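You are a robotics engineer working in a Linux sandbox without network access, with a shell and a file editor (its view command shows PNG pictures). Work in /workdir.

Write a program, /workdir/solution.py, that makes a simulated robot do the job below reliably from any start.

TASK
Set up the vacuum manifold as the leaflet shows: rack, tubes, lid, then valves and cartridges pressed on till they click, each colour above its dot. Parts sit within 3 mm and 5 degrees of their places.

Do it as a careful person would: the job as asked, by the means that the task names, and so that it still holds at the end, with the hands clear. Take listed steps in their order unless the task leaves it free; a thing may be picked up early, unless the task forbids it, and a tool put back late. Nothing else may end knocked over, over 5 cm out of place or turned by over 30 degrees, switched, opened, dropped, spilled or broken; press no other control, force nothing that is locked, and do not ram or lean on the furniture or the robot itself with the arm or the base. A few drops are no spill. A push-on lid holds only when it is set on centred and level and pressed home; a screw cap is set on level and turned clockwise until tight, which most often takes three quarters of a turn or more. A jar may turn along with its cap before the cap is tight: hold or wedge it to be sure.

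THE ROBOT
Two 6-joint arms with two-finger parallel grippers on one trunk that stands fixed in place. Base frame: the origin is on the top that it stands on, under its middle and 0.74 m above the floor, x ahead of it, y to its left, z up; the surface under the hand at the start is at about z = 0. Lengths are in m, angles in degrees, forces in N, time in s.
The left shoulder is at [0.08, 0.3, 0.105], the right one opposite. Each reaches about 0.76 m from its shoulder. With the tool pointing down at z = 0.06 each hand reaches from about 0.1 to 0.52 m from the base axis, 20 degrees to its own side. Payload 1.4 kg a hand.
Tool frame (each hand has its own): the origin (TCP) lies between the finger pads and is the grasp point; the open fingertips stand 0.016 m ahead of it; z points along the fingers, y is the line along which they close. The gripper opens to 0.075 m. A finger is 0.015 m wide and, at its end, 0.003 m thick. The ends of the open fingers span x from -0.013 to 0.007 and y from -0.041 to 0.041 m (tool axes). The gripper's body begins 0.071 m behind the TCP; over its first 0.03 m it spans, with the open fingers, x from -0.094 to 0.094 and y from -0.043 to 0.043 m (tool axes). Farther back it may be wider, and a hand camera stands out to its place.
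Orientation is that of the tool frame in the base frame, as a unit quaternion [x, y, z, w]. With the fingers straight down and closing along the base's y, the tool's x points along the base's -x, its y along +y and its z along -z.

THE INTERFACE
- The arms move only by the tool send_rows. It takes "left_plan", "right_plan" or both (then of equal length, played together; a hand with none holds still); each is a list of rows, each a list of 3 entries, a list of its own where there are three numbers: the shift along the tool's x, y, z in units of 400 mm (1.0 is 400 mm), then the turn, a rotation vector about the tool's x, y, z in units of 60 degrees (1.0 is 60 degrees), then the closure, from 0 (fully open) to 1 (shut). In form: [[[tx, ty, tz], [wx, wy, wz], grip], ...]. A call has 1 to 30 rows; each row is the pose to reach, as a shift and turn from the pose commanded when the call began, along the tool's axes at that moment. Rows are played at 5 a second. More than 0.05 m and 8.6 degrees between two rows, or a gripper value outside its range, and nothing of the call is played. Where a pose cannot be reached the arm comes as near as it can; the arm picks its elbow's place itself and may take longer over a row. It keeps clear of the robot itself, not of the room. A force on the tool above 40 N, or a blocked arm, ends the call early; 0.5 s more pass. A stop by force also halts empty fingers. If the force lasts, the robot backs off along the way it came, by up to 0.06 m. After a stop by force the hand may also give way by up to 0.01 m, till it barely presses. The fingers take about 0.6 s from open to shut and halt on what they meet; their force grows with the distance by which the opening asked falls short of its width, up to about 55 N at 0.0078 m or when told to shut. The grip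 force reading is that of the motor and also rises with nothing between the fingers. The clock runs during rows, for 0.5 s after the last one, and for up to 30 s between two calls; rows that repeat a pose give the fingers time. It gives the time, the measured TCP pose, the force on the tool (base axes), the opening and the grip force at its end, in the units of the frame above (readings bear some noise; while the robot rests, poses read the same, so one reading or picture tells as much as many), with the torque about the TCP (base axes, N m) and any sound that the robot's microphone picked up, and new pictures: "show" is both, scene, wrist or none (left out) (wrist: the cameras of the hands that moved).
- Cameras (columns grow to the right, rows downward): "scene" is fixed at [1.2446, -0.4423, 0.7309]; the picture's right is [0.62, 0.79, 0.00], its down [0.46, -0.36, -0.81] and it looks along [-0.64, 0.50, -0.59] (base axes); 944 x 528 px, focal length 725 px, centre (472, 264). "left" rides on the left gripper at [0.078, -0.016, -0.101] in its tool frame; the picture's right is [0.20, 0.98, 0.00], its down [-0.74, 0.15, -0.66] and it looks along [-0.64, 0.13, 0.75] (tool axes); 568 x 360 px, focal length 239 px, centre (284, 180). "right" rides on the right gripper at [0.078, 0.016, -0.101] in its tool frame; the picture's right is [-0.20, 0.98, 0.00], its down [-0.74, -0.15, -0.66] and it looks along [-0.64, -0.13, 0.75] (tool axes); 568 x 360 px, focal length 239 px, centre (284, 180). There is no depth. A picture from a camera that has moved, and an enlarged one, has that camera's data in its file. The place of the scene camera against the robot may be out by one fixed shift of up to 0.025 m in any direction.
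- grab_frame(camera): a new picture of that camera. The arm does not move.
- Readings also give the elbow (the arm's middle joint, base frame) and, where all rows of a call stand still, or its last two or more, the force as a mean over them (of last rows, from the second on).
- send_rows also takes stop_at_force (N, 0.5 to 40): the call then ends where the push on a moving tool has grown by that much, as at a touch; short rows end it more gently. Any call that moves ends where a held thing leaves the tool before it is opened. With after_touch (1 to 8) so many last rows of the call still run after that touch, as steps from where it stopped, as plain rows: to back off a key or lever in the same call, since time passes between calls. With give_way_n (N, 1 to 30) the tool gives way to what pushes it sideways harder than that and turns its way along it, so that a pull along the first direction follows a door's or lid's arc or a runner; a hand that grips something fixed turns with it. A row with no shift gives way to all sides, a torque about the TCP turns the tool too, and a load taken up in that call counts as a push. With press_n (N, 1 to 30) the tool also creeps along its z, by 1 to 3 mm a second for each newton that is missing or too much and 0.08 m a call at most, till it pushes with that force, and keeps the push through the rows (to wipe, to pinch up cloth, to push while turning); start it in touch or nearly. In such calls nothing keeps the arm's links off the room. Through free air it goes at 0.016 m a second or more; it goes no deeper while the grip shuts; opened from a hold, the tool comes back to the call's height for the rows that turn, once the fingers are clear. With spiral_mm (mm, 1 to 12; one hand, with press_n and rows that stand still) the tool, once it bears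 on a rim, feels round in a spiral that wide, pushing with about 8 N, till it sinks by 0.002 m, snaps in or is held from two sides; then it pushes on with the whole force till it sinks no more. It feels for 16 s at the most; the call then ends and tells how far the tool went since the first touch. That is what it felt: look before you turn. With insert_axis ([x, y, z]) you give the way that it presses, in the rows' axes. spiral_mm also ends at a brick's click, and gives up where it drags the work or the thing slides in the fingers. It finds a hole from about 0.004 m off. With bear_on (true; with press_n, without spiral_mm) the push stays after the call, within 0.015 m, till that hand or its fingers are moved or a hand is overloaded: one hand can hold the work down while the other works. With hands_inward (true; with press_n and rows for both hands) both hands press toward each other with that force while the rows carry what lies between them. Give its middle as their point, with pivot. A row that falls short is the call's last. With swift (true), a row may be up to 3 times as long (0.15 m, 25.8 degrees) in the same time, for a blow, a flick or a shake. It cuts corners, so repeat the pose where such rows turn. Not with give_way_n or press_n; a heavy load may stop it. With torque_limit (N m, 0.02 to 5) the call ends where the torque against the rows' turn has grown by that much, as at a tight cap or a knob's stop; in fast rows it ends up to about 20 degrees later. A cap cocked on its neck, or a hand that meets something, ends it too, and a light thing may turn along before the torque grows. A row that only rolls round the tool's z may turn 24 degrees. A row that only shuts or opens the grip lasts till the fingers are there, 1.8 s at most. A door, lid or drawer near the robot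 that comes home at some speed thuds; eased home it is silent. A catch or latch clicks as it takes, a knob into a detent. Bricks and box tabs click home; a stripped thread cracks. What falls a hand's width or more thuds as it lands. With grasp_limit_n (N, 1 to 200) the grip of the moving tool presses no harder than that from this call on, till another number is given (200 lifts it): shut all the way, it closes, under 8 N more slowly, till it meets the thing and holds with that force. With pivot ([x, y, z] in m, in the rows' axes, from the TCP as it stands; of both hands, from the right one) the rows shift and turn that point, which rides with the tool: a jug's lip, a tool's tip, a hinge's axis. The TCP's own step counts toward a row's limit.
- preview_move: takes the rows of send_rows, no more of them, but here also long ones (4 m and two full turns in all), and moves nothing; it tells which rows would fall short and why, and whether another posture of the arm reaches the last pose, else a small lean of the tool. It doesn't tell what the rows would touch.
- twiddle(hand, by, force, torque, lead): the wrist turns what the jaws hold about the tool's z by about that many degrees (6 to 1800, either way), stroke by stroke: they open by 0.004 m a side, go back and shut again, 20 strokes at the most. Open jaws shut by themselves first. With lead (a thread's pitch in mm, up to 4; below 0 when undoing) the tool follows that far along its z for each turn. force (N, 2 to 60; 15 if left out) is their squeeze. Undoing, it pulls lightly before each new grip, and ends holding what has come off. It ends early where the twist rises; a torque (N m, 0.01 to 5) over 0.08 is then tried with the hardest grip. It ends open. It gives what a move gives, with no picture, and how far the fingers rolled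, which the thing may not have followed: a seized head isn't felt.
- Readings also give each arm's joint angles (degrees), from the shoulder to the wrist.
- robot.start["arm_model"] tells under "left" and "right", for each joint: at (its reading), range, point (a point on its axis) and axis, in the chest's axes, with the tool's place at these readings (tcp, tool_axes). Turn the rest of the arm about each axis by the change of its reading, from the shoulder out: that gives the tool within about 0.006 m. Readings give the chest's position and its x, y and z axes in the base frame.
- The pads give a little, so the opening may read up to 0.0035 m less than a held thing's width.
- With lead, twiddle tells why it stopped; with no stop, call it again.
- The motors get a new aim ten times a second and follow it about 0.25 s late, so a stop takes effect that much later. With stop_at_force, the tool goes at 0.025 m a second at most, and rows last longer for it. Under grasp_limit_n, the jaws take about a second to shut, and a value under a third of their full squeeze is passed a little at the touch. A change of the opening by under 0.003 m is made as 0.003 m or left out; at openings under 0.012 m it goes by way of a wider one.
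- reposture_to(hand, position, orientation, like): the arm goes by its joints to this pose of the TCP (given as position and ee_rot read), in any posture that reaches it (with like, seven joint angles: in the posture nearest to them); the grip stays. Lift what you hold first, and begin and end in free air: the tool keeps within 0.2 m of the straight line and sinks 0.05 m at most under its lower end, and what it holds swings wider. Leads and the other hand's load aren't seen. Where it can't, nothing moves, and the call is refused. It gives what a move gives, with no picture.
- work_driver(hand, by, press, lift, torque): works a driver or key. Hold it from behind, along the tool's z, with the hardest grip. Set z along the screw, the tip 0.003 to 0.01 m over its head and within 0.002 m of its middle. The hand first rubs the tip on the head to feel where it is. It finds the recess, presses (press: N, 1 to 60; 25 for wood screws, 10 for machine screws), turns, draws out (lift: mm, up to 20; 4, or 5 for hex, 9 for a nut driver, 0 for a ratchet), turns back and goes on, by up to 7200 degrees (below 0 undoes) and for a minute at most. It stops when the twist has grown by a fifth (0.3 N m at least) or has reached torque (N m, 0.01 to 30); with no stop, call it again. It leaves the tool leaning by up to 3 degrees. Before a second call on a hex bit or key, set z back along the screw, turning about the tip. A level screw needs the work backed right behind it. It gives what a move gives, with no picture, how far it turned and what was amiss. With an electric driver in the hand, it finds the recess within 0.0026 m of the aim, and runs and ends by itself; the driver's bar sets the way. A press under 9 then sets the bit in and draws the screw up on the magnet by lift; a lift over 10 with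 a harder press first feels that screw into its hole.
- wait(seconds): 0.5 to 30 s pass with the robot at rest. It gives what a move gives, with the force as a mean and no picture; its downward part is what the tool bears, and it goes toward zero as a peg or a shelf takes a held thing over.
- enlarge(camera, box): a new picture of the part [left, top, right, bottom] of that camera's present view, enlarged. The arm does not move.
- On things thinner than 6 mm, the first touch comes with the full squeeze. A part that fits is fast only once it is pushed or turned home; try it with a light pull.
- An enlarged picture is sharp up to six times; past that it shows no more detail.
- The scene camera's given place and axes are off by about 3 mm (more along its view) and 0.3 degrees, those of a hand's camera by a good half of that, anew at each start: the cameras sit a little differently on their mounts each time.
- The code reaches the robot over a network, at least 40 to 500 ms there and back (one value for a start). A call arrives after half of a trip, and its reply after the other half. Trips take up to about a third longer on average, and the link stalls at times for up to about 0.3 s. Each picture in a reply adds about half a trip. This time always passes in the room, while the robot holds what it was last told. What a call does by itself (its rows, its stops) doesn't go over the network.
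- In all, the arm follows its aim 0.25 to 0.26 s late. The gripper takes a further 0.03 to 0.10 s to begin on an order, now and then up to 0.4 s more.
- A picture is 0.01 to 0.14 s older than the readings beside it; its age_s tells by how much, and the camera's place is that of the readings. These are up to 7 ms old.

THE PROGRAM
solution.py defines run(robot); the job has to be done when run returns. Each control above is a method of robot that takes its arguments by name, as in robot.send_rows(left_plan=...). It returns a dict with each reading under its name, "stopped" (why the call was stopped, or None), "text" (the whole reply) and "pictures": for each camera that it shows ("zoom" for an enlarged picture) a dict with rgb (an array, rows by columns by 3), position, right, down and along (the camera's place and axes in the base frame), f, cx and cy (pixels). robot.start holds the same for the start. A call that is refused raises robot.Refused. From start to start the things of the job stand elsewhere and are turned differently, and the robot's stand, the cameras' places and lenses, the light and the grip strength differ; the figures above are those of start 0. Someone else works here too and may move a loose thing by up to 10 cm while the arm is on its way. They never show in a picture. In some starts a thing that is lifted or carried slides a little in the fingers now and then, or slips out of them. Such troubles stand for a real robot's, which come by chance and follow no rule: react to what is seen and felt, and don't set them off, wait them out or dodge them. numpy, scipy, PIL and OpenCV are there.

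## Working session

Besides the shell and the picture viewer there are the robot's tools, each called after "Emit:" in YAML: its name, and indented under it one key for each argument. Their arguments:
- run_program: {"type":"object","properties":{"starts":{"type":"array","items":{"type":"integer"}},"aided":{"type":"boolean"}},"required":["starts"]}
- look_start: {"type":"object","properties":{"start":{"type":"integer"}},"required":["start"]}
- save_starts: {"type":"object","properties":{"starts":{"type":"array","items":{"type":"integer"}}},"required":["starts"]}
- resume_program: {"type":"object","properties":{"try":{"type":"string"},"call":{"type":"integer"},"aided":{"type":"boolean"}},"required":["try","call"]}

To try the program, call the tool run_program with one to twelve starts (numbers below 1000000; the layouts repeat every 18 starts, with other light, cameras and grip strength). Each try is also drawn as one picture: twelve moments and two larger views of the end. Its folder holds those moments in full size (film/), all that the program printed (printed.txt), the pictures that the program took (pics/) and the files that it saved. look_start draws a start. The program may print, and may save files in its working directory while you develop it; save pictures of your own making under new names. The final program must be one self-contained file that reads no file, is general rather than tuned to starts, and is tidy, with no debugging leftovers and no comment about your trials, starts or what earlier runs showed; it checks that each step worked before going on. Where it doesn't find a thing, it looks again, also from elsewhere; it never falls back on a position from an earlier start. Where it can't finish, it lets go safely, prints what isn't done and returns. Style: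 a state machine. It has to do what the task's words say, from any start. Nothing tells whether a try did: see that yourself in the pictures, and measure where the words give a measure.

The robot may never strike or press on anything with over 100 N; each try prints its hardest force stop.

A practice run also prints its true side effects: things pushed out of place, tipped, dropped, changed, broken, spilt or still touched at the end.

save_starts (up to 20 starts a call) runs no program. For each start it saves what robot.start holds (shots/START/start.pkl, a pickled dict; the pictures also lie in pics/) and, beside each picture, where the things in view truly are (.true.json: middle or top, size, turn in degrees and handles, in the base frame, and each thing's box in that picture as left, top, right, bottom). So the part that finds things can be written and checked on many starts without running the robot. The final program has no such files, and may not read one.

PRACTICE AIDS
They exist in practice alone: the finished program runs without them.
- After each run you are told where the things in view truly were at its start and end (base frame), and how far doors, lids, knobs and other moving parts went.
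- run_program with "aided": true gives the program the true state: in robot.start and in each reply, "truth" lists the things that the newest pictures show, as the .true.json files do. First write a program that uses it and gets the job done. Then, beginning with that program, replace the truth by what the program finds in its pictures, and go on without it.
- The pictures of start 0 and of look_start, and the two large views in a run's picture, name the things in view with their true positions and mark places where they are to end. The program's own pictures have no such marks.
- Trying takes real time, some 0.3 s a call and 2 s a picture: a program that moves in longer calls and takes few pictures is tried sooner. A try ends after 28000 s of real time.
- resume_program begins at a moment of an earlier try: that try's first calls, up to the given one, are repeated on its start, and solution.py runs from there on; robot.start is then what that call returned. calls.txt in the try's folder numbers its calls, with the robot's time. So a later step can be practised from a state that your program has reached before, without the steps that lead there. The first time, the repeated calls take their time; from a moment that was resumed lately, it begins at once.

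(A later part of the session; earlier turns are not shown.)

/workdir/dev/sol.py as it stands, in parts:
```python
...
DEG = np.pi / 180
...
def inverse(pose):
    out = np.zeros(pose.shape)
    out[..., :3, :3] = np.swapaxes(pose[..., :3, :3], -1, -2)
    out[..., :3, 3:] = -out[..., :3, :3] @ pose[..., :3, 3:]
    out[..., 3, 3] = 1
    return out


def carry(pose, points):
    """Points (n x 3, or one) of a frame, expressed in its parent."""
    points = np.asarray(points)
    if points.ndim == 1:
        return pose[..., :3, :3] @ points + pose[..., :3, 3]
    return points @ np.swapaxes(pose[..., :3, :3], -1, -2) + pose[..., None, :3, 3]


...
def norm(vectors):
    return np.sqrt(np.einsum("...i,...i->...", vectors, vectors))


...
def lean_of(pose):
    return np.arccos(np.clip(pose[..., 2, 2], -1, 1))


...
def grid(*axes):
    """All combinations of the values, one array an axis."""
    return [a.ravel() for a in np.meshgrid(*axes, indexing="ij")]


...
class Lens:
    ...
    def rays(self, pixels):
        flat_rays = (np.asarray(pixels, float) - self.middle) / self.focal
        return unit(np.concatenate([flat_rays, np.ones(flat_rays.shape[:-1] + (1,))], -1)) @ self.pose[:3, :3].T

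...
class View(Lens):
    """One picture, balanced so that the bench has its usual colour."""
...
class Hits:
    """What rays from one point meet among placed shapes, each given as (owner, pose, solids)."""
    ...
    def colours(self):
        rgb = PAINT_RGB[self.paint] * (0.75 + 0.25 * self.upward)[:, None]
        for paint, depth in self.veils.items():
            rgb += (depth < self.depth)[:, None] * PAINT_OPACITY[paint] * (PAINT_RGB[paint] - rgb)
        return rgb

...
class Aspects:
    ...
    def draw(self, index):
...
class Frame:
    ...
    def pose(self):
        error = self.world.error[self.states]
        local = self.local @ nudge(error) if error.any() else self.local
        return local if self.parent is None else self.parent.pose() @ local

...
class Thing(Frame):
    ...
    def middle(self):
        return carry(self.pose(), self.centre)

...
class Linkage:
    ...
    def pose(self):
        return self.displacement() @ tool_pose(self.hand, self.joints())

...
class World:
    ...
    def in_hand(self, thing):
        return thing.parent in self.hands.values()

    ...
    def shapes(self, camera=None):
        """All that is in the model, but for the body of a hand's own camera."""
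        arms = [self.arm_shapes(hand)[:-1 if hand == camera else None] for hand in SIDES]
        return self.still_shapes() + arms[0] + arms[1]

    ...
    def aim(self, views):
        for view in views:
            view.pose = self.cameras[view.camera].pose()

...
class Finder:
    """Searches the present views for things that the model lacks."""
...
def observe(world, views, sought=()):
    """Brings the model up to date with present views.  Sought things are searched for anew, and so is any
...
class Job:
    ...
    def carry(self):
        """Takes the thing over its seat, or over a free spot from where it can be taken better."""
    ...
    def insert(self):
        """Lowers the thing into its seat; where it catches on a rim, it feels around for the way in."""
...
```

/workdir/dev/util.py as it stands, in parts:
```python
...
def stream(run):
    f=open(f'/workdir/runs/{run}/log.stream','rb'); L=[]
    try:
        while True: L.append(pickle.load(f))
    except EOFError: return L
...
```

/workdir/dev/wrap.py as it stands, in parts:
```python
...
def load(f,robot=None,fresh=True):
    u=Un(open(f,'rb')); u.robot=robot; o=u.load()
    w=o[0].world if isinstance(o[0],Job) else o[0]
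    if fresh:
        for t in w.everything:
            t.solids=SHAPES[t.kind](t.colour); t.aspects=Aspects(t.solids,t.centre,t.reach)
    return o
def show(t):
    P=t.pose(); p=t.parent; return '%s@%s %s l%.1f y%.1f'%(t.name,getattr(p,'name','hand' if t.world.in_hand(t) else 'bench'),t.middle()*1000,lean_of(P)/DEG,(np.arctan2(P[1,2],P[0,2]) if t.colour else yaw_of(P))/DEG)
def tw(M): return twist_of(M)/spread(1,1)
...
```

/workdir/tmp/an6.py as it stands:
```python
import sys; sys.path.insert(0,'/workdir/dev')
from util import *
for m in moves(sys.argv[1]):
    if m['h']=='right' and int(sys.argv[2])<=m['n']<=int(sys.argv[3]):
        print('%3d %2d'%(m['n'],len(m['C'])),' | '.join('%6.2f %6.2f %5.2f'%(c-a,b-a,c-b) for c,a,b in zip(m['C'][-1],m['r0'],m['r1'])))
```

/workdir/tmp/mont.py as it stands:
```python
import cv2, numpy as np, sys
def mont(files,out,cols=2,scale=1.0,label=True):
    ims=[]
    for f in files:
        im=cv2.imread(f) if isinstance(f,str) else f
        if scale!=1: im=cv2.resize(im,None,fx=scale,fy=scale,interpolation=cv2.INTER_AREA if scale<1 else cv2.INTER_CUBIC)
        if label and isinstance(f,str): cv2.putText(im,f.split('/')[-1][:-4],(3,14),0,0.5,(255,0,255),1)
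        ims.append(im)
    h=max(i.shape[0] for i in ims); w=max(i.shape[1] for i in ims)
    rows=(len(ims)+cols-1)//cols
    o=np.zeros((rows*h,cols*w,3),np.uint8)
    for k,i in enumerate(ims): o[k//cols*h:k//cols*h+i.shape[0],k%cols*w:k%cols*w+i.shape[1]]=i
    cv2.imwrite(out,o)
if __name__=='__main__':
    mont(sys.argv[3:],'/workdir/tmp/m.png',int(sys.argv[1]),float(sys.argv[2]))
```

```bash
cd /workdir; cut -c1-250 runs/009_start14/trace.txt | grep -v settle | sed 's/  */ /g' | awk 'NR<42 || NR>75'
```

```text
[0 0s] SURVEY 
[0 0s] look 3.3s left hand [0. 0. 0.] 
[7 18s] look 5.3s left hand [ 3. 1.8 -6.5] 
[12 31s] look 2.2s left hand [-4.2 -2.7 2.8] 
[12 31s] CHOOSE (real 49 cpu 13)
[12 31s] REACH rack 
[16 42s] look 1.7s left hand [0.4 1. 1.4] red cartridge@bench [402. 33.1 6.3] l80.4 y-80.5;
[16 42s] GRASP rack@bench [545.9 173. 56.7] l3.3 y-2.4 left slant 67 at [-5.4 -0. 91.1] open 30 cost 1.0 q [-21. 12. 125. -26. -18. -5.] 
[22 57s] CARRY w 13.3 f 60 
[24 65s] ALIGN 
[29 73s] look 0.5s left hand [ 1.4 -0.2 -3.3] inhand [ 0.4 -0. 0.5 -0. 1.9 0.1];
[36 81s] look 0.3s left hand [ 0.9 -0.4 -2.2] inhand [-0.3 -0. 0.4 0. 0.1 0. ];
[43 89s] look 0.3s left hand [ 0.6 -0.2 0.4] inhand [ 0.2 -0. -0.1 -0. 0.2 0. ];
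[50 97s] look 0.3s left hand [ 0.3 -0.2 0.2] inhand [ 0.2 -0. -0.2 -0. -0.1 0. ];
[57 105s] look 0.3s left hand [ 0.3 -0.3 0.2] inhand [ 0.2 -0. -0.2 0. -0.1 0. ];
[57 105s] INSERT off [ 0.7 -0.5 118.9 0.4 1.4 0.1] 
[59 113s] RELEASE off [ 1.1 1. 7.9 -0.1 0.1 0.1] 
[65 118s] look 3.0s left hand [ 0.3 -1.4 -1.4] 
[65 118s] CHOOSE (real 178 cpu 22)
[65 118s] REACH blue tube 
[70 137s] look 1.0s right hand [-2.3 -1.3 1.4] 
[70 137s] GRASP blue tube@stand [248.9 86.6 58.1] l0.1 y-151.0 right slant 67 at [-10.9 0. 95.5] open 34 cost 1.2 q [ 65. -4. 139. -22. 5. 2.] 
[77 152s] CARRY w 15.1 f 28 
[79 163s] ALIGN 
[83 168s] look 0.3s right hand [-3.2 0.2 -2.3] inhand [-0. -0.1 -1.3 0.1 -0. -0. ];
[90 176s] look 0.3s right hand [-0.4 0.8 -1.8] inhand [ 0.5 0. -0.3 -0. 0.3 0. ];
[97 184s] look 1.2s right hand [-0.3 -0.2 -0.4] inhand [-0.2 -0. -0.1 -0. -0.1 0. ];
[104 193s] look 1.3s right hand [-0.2 -0.1 -2.1] inhand [ 0.1 0. -0. -0. 0.1 0. ];
[111 202s] look 1.2s right hand [-0.6 0.3 1.1] inhand [-0.1 0. -0.1 -0. -0.4 0. ];
[111 202s] INSERT off [ 2.4 0.6 66.3 0.6 3.6 -0. ] 
[113 208s] RELEASE off [-1.7 0.3 13.9 0.1 0.4 -0. ] 
[119 213s] look 0.6s right hand [0.2 0.3 0.6] 
[119 213s] CHOOSE (real 306 cpu 33)
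[119 213s] REACH green tube 
[124 228s] look 0.4s right hand [ 2. 0.7 -0.5] 
[124 228s] GRASP green tube@stand [352.7 93.7 58.2] l0.1 y-121.1 right slant 60 at [-5.3 0. 93.8] open 34 cost 0.9 q [ 51. 11. 117. -7. -8. -4.] 
[129 239s] CARRY w 14.9 f 27 
[131 248s] ALIGN 
[135 254s] look 0.3s right hand [-1. 1.5 1. ] inhand [-0.1 -0. -0.9 -0. 0.2 0. ];
[142 262s] look 1.3s right hand [-0.7 0.6 0.8] inhand [ 0.2 -0. -0.1 0. 0.1 -0. ];
[149 271s] look 1.4s right hand [-0.2 0.5 -0.9] inhand [-0.6 -0. -0.4 0. -0.2 -0. ];
[274 485s] REACH lid 
[278 495s] look 1.4s left hand [1.9 0.6 0.2] 
[278 495s] GRASP lid@bench [548.3 296.7 36.1] l0.6 y-0.1 left slant 67 at [-10.9 -0. 49. ] open 46 cost 0.5 q [ -1. 13. 133. -32. -1. 0.] 
[283 507s] CARRY w 27.7 f 60 
[286 522s] ALIGN 
[290 529s] look 1.4s left hand [-1.3 -1.7 0.2] inhand [ 0. -0. 0. 0. 0. 0.];
[297 538s] look 1.1s left hand [-0.6 -1.2 -1. ] inhand [ 0.6 -0.1 1.3 -0. 0.3 0. ];
[304 547s] look 0.4s left hand [-0.4 -0.4 -1.7] inhand [ 0.1 -0. 0.2 0. 0.2 0. ];
[311 555s] look 1.1s left hand [-0. 0.5 -0.7] inhand [ 0.1 -0. -0.2 -0. -0.2 0. ];
[318 564s] look 0.3s left hand [-0.3 -0.4 -0.2] inhand [ 0.1 0. -0.2 -0. -0.1 0. ];
[318 564s] INSERT off [ 0.3 0. 32.3 1. 0.2 0.3] 
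[320 568s] RELEASE off [ 1.6 -2.5 2.8 -0. -0.5 -0.2] 
[326 573s] look 1.7s left hand [ 0.5 1.2 -0.8] 
[326 573s] CHOOSE (real 848 cpu 82)
[326 573s] REACH blue valve 
[332 594s] look 1.3s right hand [ 0.8 2. -0.5] 
[332 594s] GRASP blue valve@bench [273.9 212.8 15.1] l2.8 y-32.4 right slant 54 at [-10.1 0. 24.8] open 34 cost 3.8 q [73. 35. 95. 2. 23. 24.] 
[338 607s] CARRY w 14.9 f 60 
[338 607s] !! Setback: there is no place to put the blue valve
[338 607s] RECOVER 
[338 607s] CARRY w 14.9 f 60 
[338 607s] !! Setback: there is no place to put the blue valve
[338 607s] RECOVER 
[338 607s] CARRY w 14.9 f 60 
[338 607s] !! Setback: there is no place to put the blue valve
[338 607s] RECOVER 
[338 607s] stopped by dev
[338 607s] END ['lid', 'rack', 'red tube', 'yellow tube', 'green tube', 'blue tube'] real 878 cpu 87
```

```bash
cd /workdir; cut -c1-230 runs/009_start17/trace.txt | grep -v settle| sed 's/  */ /g' | head -42; tail -n 22 runs/009_start10/trace.txt | cut -c1-250 | sed 's/  */ /g'
```

```text
[0 0s] SURVEY 
[0 0s] look 2.4s left hand [0. 0. 0.] 
[7 17s] look 4.2s left hand [-1.4 -0.3 -7.8] 
[12 30s] look 0.9s left hand [-3.5 -1.3 2.2] 
[12 30s] CHOOSE (real 40 cpu 10)
[12 30s] REACH rack 
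[16 40s] look 1.7s left hand [0.1 1.3 0.6] green tube@bench [416. 101.4 26.7] l115.7 y52.4;
[16 40s] GRASP rack@bench [543.3 173.2 58.1] l0.4 y-0.8 left slant 54 at [-5.2 0. 85.3] open 30 cost 2.0 q [-19. 16. 107. 4. -14. -11.] 
[22 54s] CARRY w 13.4 f 60 
[24 62s] ALIGN 
[28 67s] look 4.0s left hand [-0.1 -0.1 0. ] inhand [0. 0. 0. 0. 0. 0.]; yellow valve@bench [426.5 -17.8 7.8] l86.4 y-2.5;
[35 80s] look 3.3s left hand [ 0.2 0.1 -0. ] inhand [0. 0. 0. 0. 0. 0.];
[42 91s] look 3.2s left hand [ 1.5 2.6 -4.5] inhand [ -2.5 -0.1 -10.9 -0.5 -0.4 0.2];
[49 103s] look 1.5s left hand [ 0.6 -0.1 -2.2] inhand [ 0.6 0. 1.3 -0.1 -0.1 0.1];
[56 113s] look 1.1s left hand [-0.1 -0.2 -0. ] inhand [ 0.6 0. 0.4 0. -0.1 -0. ]; yellow valve@bench [428.9 -25.4 7.8] l90.0 y-1.4;
[56 113s] INSERT off [ -0.2 0.5 115.3 0.6 -0. -0.2] 
[58 120s] RELEASE off [-1. 0.2 24.7 0.5 0.5 0. ] 
[64 126s] look 2.5s left hand [-0.3 1.8 0.8] 
[64 126s] CHOOSE (real 189 cpu 30)
[64 126s] REACH red tube 
[70 148s] look 2.1s right hand [ 0.7 1.3 -1.9] red tube@bench [317.3 71. 59.6] l17.1 y66.5;
[70 148s] REACH red tube 
[73 155s] look 2.3s right hand [-0.7 -0. 0.7] red tube@bench [420.2 252.8 7.8] l90.0 y-0.3; green tube@bench [620.4 333.2 7.8] l90.0 y-75.2;
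[73 155s] REACH red tube 
[73 155s] INSPECT 
[77 171s] look 1.1s right hand [-0. -0.3 -0. ] red tube@stand [313.5 80.7 58. ] l0.1 y-70.3; green tube@stand [365.8 81.1 58.1] l0.2 y18.5;
[77 171s] CHOOSE (real 238 cpu 41)
[77 171s] REACH red tube 
[80 181s] look 2.0s right hand [ 0.6 1. -0. ] red tube@bench [316.8 69.7 59.8] l16.4 y69.8; green tube@bench [513.2 141.2 7.8] l90.0 y31.4;
[80 181s] REACH red tube 
[83 188s] look 2.8s right hand [ 0.1 -0.3 -0.3] red tube@bench [454.3 322.5 7.8] l90.0 y-88.6; green tube@bench [680.5 379.1 7.8] l90.0 y-18.8; green cartridge@bench [770.2 358.2 8.8] l87.3 y160.6;
[83 188s] REACH red tube 
[83 188s] INSPECT 
[87 204s] look 1.2s right hand [-0.7 0.5 0.1] green tube@stand [363.8 80.9 58. ] l0.5 y-141.1; LOST green cartridge;
[87 204s] CHOOSE (real 279 cpu 54)
[87 204s] SEARCH 
[92 210s] look 2.4s right hand [-0.1 0.1 0.1] green cartridge@stand [312.2 19.2 44.8] l0.3 y-124.8;
[92 210s] CHOOSE (real 291 cpu 57)
[92 210s] REACH red tube 
[92 210s] INSPECT 
[96 226s] look 1.3s right hand [-2.5 0.8 -1.5] LOST red tube;
[96 226s] CHOOSE (real 308 cpu 61)
[42 87s] RELEASE off [-1.1 -2.4 3. -0.1 -0.3 -0.3] 
[48 92s] look 1.4s left hand [ 0.2 1.1 -2.2] 
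[48 92s] CHOOSE (real 138 cpu 22)
[48 92s] REACH blue tube 
[53 108s] look 0.6s right hand [ 2.4 2. -0. ] 
[53 108s] GRASP blue tube@stand [263.2 82.8 57.9] l0.1 y-2.9 right slant 60 at [-5.3 0. 93.8] open 34 cost 1.0 q [ 62. -1. 130. -9. 1. 1.] 
[54 111s] settle 0.7 in 1
[56 115s] settle 0.5 in 1
[58 119s] CARRY w 14.9 f 32 
[60 129s] ALIGN 
[64 134s] look 0.8s right hand [-0. 0.5 -0.2] inhand [ 4. -0. 1.5 0. -26.5 -0. ];
[64 134s] CARRY w 14.9 f 32 
[64 134s] !! Setback: there is no place to put the blue tube
[64 134s] RECOVER 
[64 134s] CARRY w 14.9 f 32 
[64 134s] !! Setback: there is no place to put the blue tube
[64 134s] RECOVER 
[64 134s] CARRY w 14.9 f 32 
[64 134s] !! Setback: there is no place to put the blue tube
[64 134s] RECOVER 
[64 134s] stopped by dev
[64 134s] END ['rack'] real 191 cpu 30
```

```bash
cd /workdir; cat > tmp/ob.py <<'E'
import sys; sys.path.insert(0,'/workdir/dev')
from util import *
import wrap as W
from sol import wrap
def rundir(run): return sorted(glob.glob(f'/workdir/runs/{run.split("_")[0].zfill(3)}_start{run.split("_")[1]}'))[0]
def get(run,n):
    w,src,sought=W.load(f'{rundir(run)}/snap/o{n}.pkl')
    views=[View(c,dict(p,rgb=cv2.imdecode(p['rgb'],1)),b) for c,p,b in src]
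    return w,views,sought
def model(w,v,width=420):
    k=v.size[0]/width; c,r=np.arange(width)*k,np.arange(int(v.size[1]/k))*k
    h=Hits(w.shapes(v.camera),v.pose[:3,3],v.rays(np.stack(grid(c,r),-1)))
    return np.ascontiguousarray(np.clip(h.colours(),0,255).reshape(len(c),len(r),3).transpose(1,0,2)[...,::-1].astype(np.uint8))
def verbose():
    oc=Finder.candidates
    def cand(self,th,*a):
        c=oc(self,th,*a); print(' cand',th.name,*['%.2f %s %.0f;'%(m,(carry(P,th.centre)*1000).round(),lean_of(P)/DEG) for m,_,P in c[:4]]); return c
    Finder.candidates=cand
if __name__=='__main__':
    ims=[]; flags=[a for a in sys.argv[1:] if a[0]=='-']
    if '-v' in flags: verbose()
    for a in sys.argv[1:]:
        if a[0]=='-': continue
        run,ns=a.split(':')
        for n in ns.split(','):
            w,views,sought=get(run,n); before={t:(t.known,t.middle(),t.local) for t in w.everything}; t0=time.time()
            if '-p' in flags: w.aim(views)
            else: observe(w,views,sought)
            print(run,n,'%.1fs'%(time.time()-t0),[('LOST '+t.name) if not t.known else W.show(t)+(' %s'%W.tw(t.local@inverse(l)) if w.in_hand(t) else '') for t,(k,m,l) in before.items() if (k or t.known) and (k!=t.known or norm(t.middle()-m)>.003 or w.in_hand(t) or t in sought)])
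            if '-q' in flags: continue
            for v in views:
                ims.append(draw(w,v,600/v.size[0]))
                if '-m' in flags: ims.append(model(w,v,600))
    if ims: mont(ims,'/workdir/tmp/m.png',2 if '-m' in flags else 3)
E
python3 tmp/ob.py -v -m -p 9_17:16,70 
```

```text
9_17 16 0.0s ['rack@bench [543.6 172.9  58. ] l0.4 y-0.8']
9_17 70 0.0s ['red tube@stand [313.3  81.   58.1] l0.2 y-108.5']
```

View /workdir/tmp/m.png

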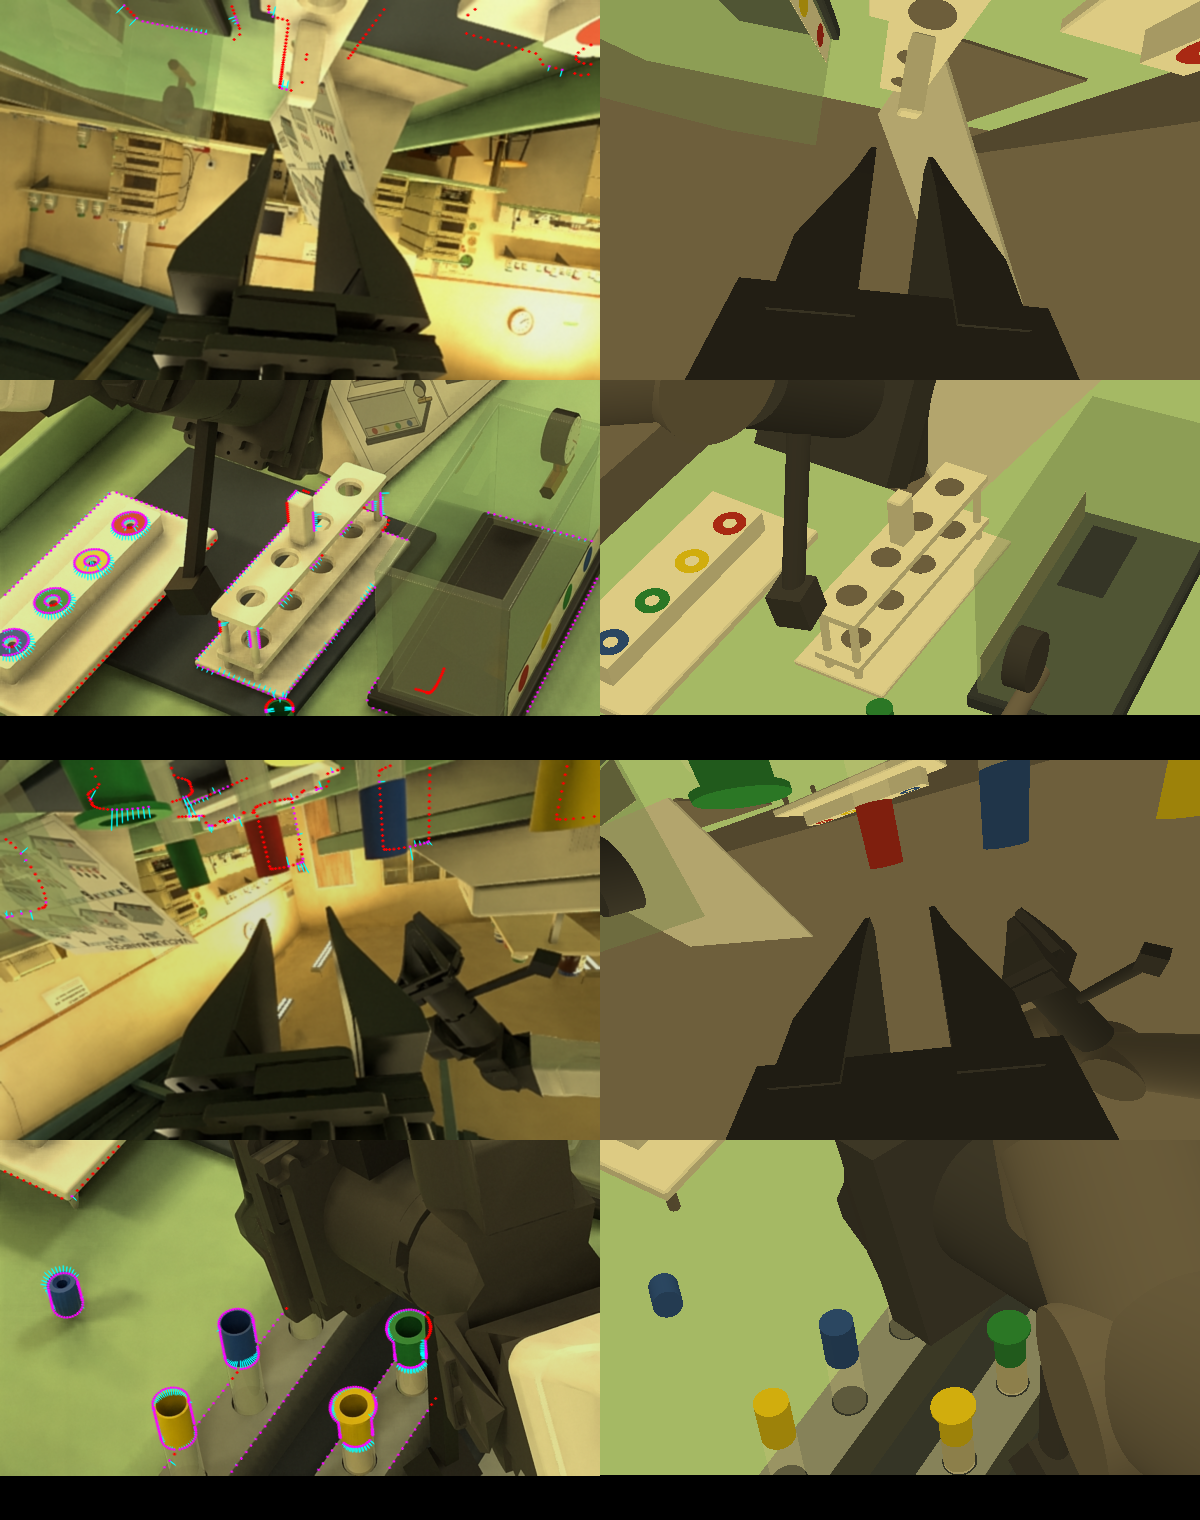

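```bash
cd /workdir; python3 tmp/ob.py -v 9_10:64 9_14:104,311 9_17:28; python3 - <<'E'
import sys; sys.path.insert(0,'/workdir/dev')
from util import *
for l in stream('009_start10')[-4:]: print(l['n'],[t for t in l['r'].get('truth',[]) if t['name'].startswith('blue coll')])
E
python3 tmp/an6.py 009_start14 84 113
```

```text
 cand blue tube 0.34 [626.  11. 186.] 26;
9_10 64 0.9s ['blue tube@hand [626.2  11.6 186.7] l26.3 y-139.8 [  4.   -0.    1.5   0.  -26.5  -0. ]']
 cand lid 0.04 [667. 294.  28.] 4; 0.00 [535. 292.  36.] 5; 0.00 [604. 303.  34.] 4; 0.00 [520. 313.  35.] 3;
9_14 104 1.7s ['blue tube@hand [676.9 -32.4 127.6] l4.7 y23.4 [ 0.1  0.  -0.  -0.   0.1  0. ]']
 cand leaflet -0.02 [821. 344. 130.] 0; -0.02 [868. 216. 130.] 0; -0.03 [1031.  369.  130.] 0; -0.05 [916. 314. 130.] 0;
9_14 311 1.3s ['lid@hand [605.4 -26.2 152.5] l1.8 y-8.4 [ 0.1 -0.  -0.2 -0.  -0.2  0. ]']
 cand stand 0.20 [536. 231.  23.] 0; 0.16 [531. 226.  23.] 0; 0.13 [551. 268.  23.] 0; 0.11 [287.  33.  23.] 0;
 cand tank 0.51 [562.  48.  62.] 0; 0.24 [515. 126.  62.] 0; 0.16 [575. 266.  62.] 0; 0.15 [541. 156.  62.] 0;
 cand lid 0.31 [444. 324.  24.] 9; 0.30 [443. 307.  32.] 9; 0.24 [442. 294.  35.] 7; 0.12 [473. 325.  32.] 9;
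 cand rack 0.50 [582.  43. 189.] 1;
 cand green tube 0.00 [210.  82.  58.] 0; 0.00 [262.  82.  58.] 0; 0.00 [314.  82.  58.] 0; 0.00 [366.  82.  58.] 0;
 cand yellow valve 0.65 [426. -17.   7.] 84; 0.65 [427. -18.   8.] 85; 0.49 [434. -17.   8.] 90; 0.48 [434. -17.   8.] 90;
9_17 28 5.3s ['rack@hand [590.9  43.5 175.7] l1.2 y4.2 [0. 0. 0. 0. 0. 0.]', 'yellow valve@bench [426.5 -17.8   7.8] l86.4 y-2.5']
61 [{'name': 'blue collection tube', 'centre': [0.613, 0.006, 0.182], 'size': [0.016, 0.016, 0.1], 'yaw': -20.0, 'tilt': 1, 'foot_top_z': [0.132, 0.233]}]
62 [{'name': 'blue collection tube', 'centre': [0.613, 0.006, 0.182], 'size': [0.016, 0.016, 0.1], 'yaw': -20.0, 'tilt': 1, 'foot_top_z': [0.132, 0.233]}]
63 [{'name': 'blue collection tube', 'centre': [0.613, 0.006, 0.182], 'size': [0.016, 0.016, 0.1], 'yaw': -20.0, 'tilt': 1, 'foot_top_z': [0.132, 0.233]}]
64 [{'name': 'blue collection tube', 'centre': [0.613, 0.006, 0.182], 'size': [0.016, 0.016, 0.1], 'yaw': -20.0, 'tilt': 1, 'foot_top_z': [0.132, 0.233]}]
 84  5  -0.11   0.04 -0.15 |   6.15   6.77 -0.62 |   0.31  -0.88  1.19 |  -1.89  -0.57 -1.32 |   0.31   0.00  0.30 |  -0.48  -0.20 -0.28
 85  5  -0.15  -0.02 -0.13 |  -2.08  -0.95 -1.13 |   0.31   0.52 -0.21 |   0.92   0.52  0.39 |   0.30  -0.01  0.31 |  -0.24   0.00 -0.24
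 86  5  -0.13  -0.02 -0.11 |  -1.39  -0.05 -1.35 |  -0.21   0.01 -0.22 |  -1.08  -0.56 -0.52 |  -0.45  -0.08 -0.37 |  -0.24  -0.01 -0.23
 87  5  -0.11   0.00 -0.11 |  -1.47  -0.01 -1.47 |   0.53   0.40  0.13 |  -0.47  -0.18 -0.29 |  -0.46  -0.01 -0.46 |  -0.23   0.00 -0.24
 91  5  -0.11  -0.04 -0.07 |  -1.81  -0.49 -1.32 |   0.13   0.12  0.01 |  -0.80  -0.38 -0.42 |  -0.31  -0.06 -0.24 |  -0.59  -0.28 -0.30
 92  5  -0.07   0.03 -0.10 |  -1.34  -0.01 -1.33 |   0.01  -0.09  0.11 |  -0.42   0.04 -0.46 |  -0.52  -0.04 -0.49 |  -0.24   0.01 -0.25
 93  5  -0.10  -0.02 -0.08 |  -1.09  -0.05 -1.04 |   0.11   0.11 -0.00 |  -0.46  -0.04 -0.42 |  -0.30   0.01 -0.32 |  -0.26  -0.00 -0.25
 94  5  -0.08  -0.01 -0.07 |  -1.04   0.01 -1.05 |  -0.00   0.33 -0.33 |  -0.42  -0.19 -0.23 |  -0.50  -0.09 -0.41 |  -0.24  -0.00 -0.24
 98  5  -0.07   0.07 -0.14 |  -1.45  -0.19 -1.25 |  -0.33   0.27 -0.60 |  -0.70  -0.14 -0.55 |  -0.30   0.15 -0.46 |  -0.39  -0.02 -0.37
 99  5  -0.14  -0.08 -0.06 |  -1.09  -0.02 -1.07 |  -0.71   0.21 -0.92 |  -0.47  -0.34 -0.13 |  -0.30  -0.06 -0.25 |  -0.48  -0.01 -0.47
100  5  -0.06   0.03 -0.09 |  -1.42   0.00 -1.42 |  -0.61   0.19 -0.80 |  -0.13  -0.12 -0.01 |  -0.57  -0.02 -0.55 |  -0.24   0.01 -0.25
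101  5  -0.09   0.03 -0.12 |  -1.56  -0.09 -1.47 |  -0.61  -0.47 -0.14 |  -0.01   0.01 -0.02 |  -0.30   0.06 -0.37 |   0.41   0.01  0.40
105  5  -0.12  -0.02 -0.10 |  -1.55  -0.76 -0.79 |   0.53   1.19 -0.65 |  -0.02   0.03 -0.05 |  -0.30  -0.03 -0.27 |   0.24   0.01  0.23
106  5  -0.10  -0.04 -0.06 |   0.56   0.06  0.50 |  -0.61  -0.29 -0.32 |  -1.23  -0.07 -1.16 |  -0.27   0.05 -0.32 |   0.44   0.09  0.35
107  5  -0.06  -0.02 -0.04 |   0.69   0.08  0.62 |  -0.32   0.03 -0.35 |  -1.14  -0.86 -0.27 |  -0.66  -0.27 -0.40 |   0.24   0.02  0.22
108  5  -0.04   0.07 -0.11 |   0.62   0.13  0.48 |   0.67  -0.36  1.02 |  -0.27   0.29 -0.56 |  -0.30   0.09 -0.39 |   0.22  -0.02  0.25
112  7  -0.31  -0.04 -0.27 | -10.35  -8.05 -2.30 |  24.51  23.37  1.14 | -19.94 -17.82 -2.12 |  -0.85  -0.23 -0.62 |   0.22   0.01  0.21
113  7  -0.27  -0.05 -0.22 |   1.04  -0.15  1.19 |   7.48   6.10  1.37 |  -8.96  -6.59 -2.37 |  -0.79  -0.03 -0.75 |   0.17  -0.02  0.19
```

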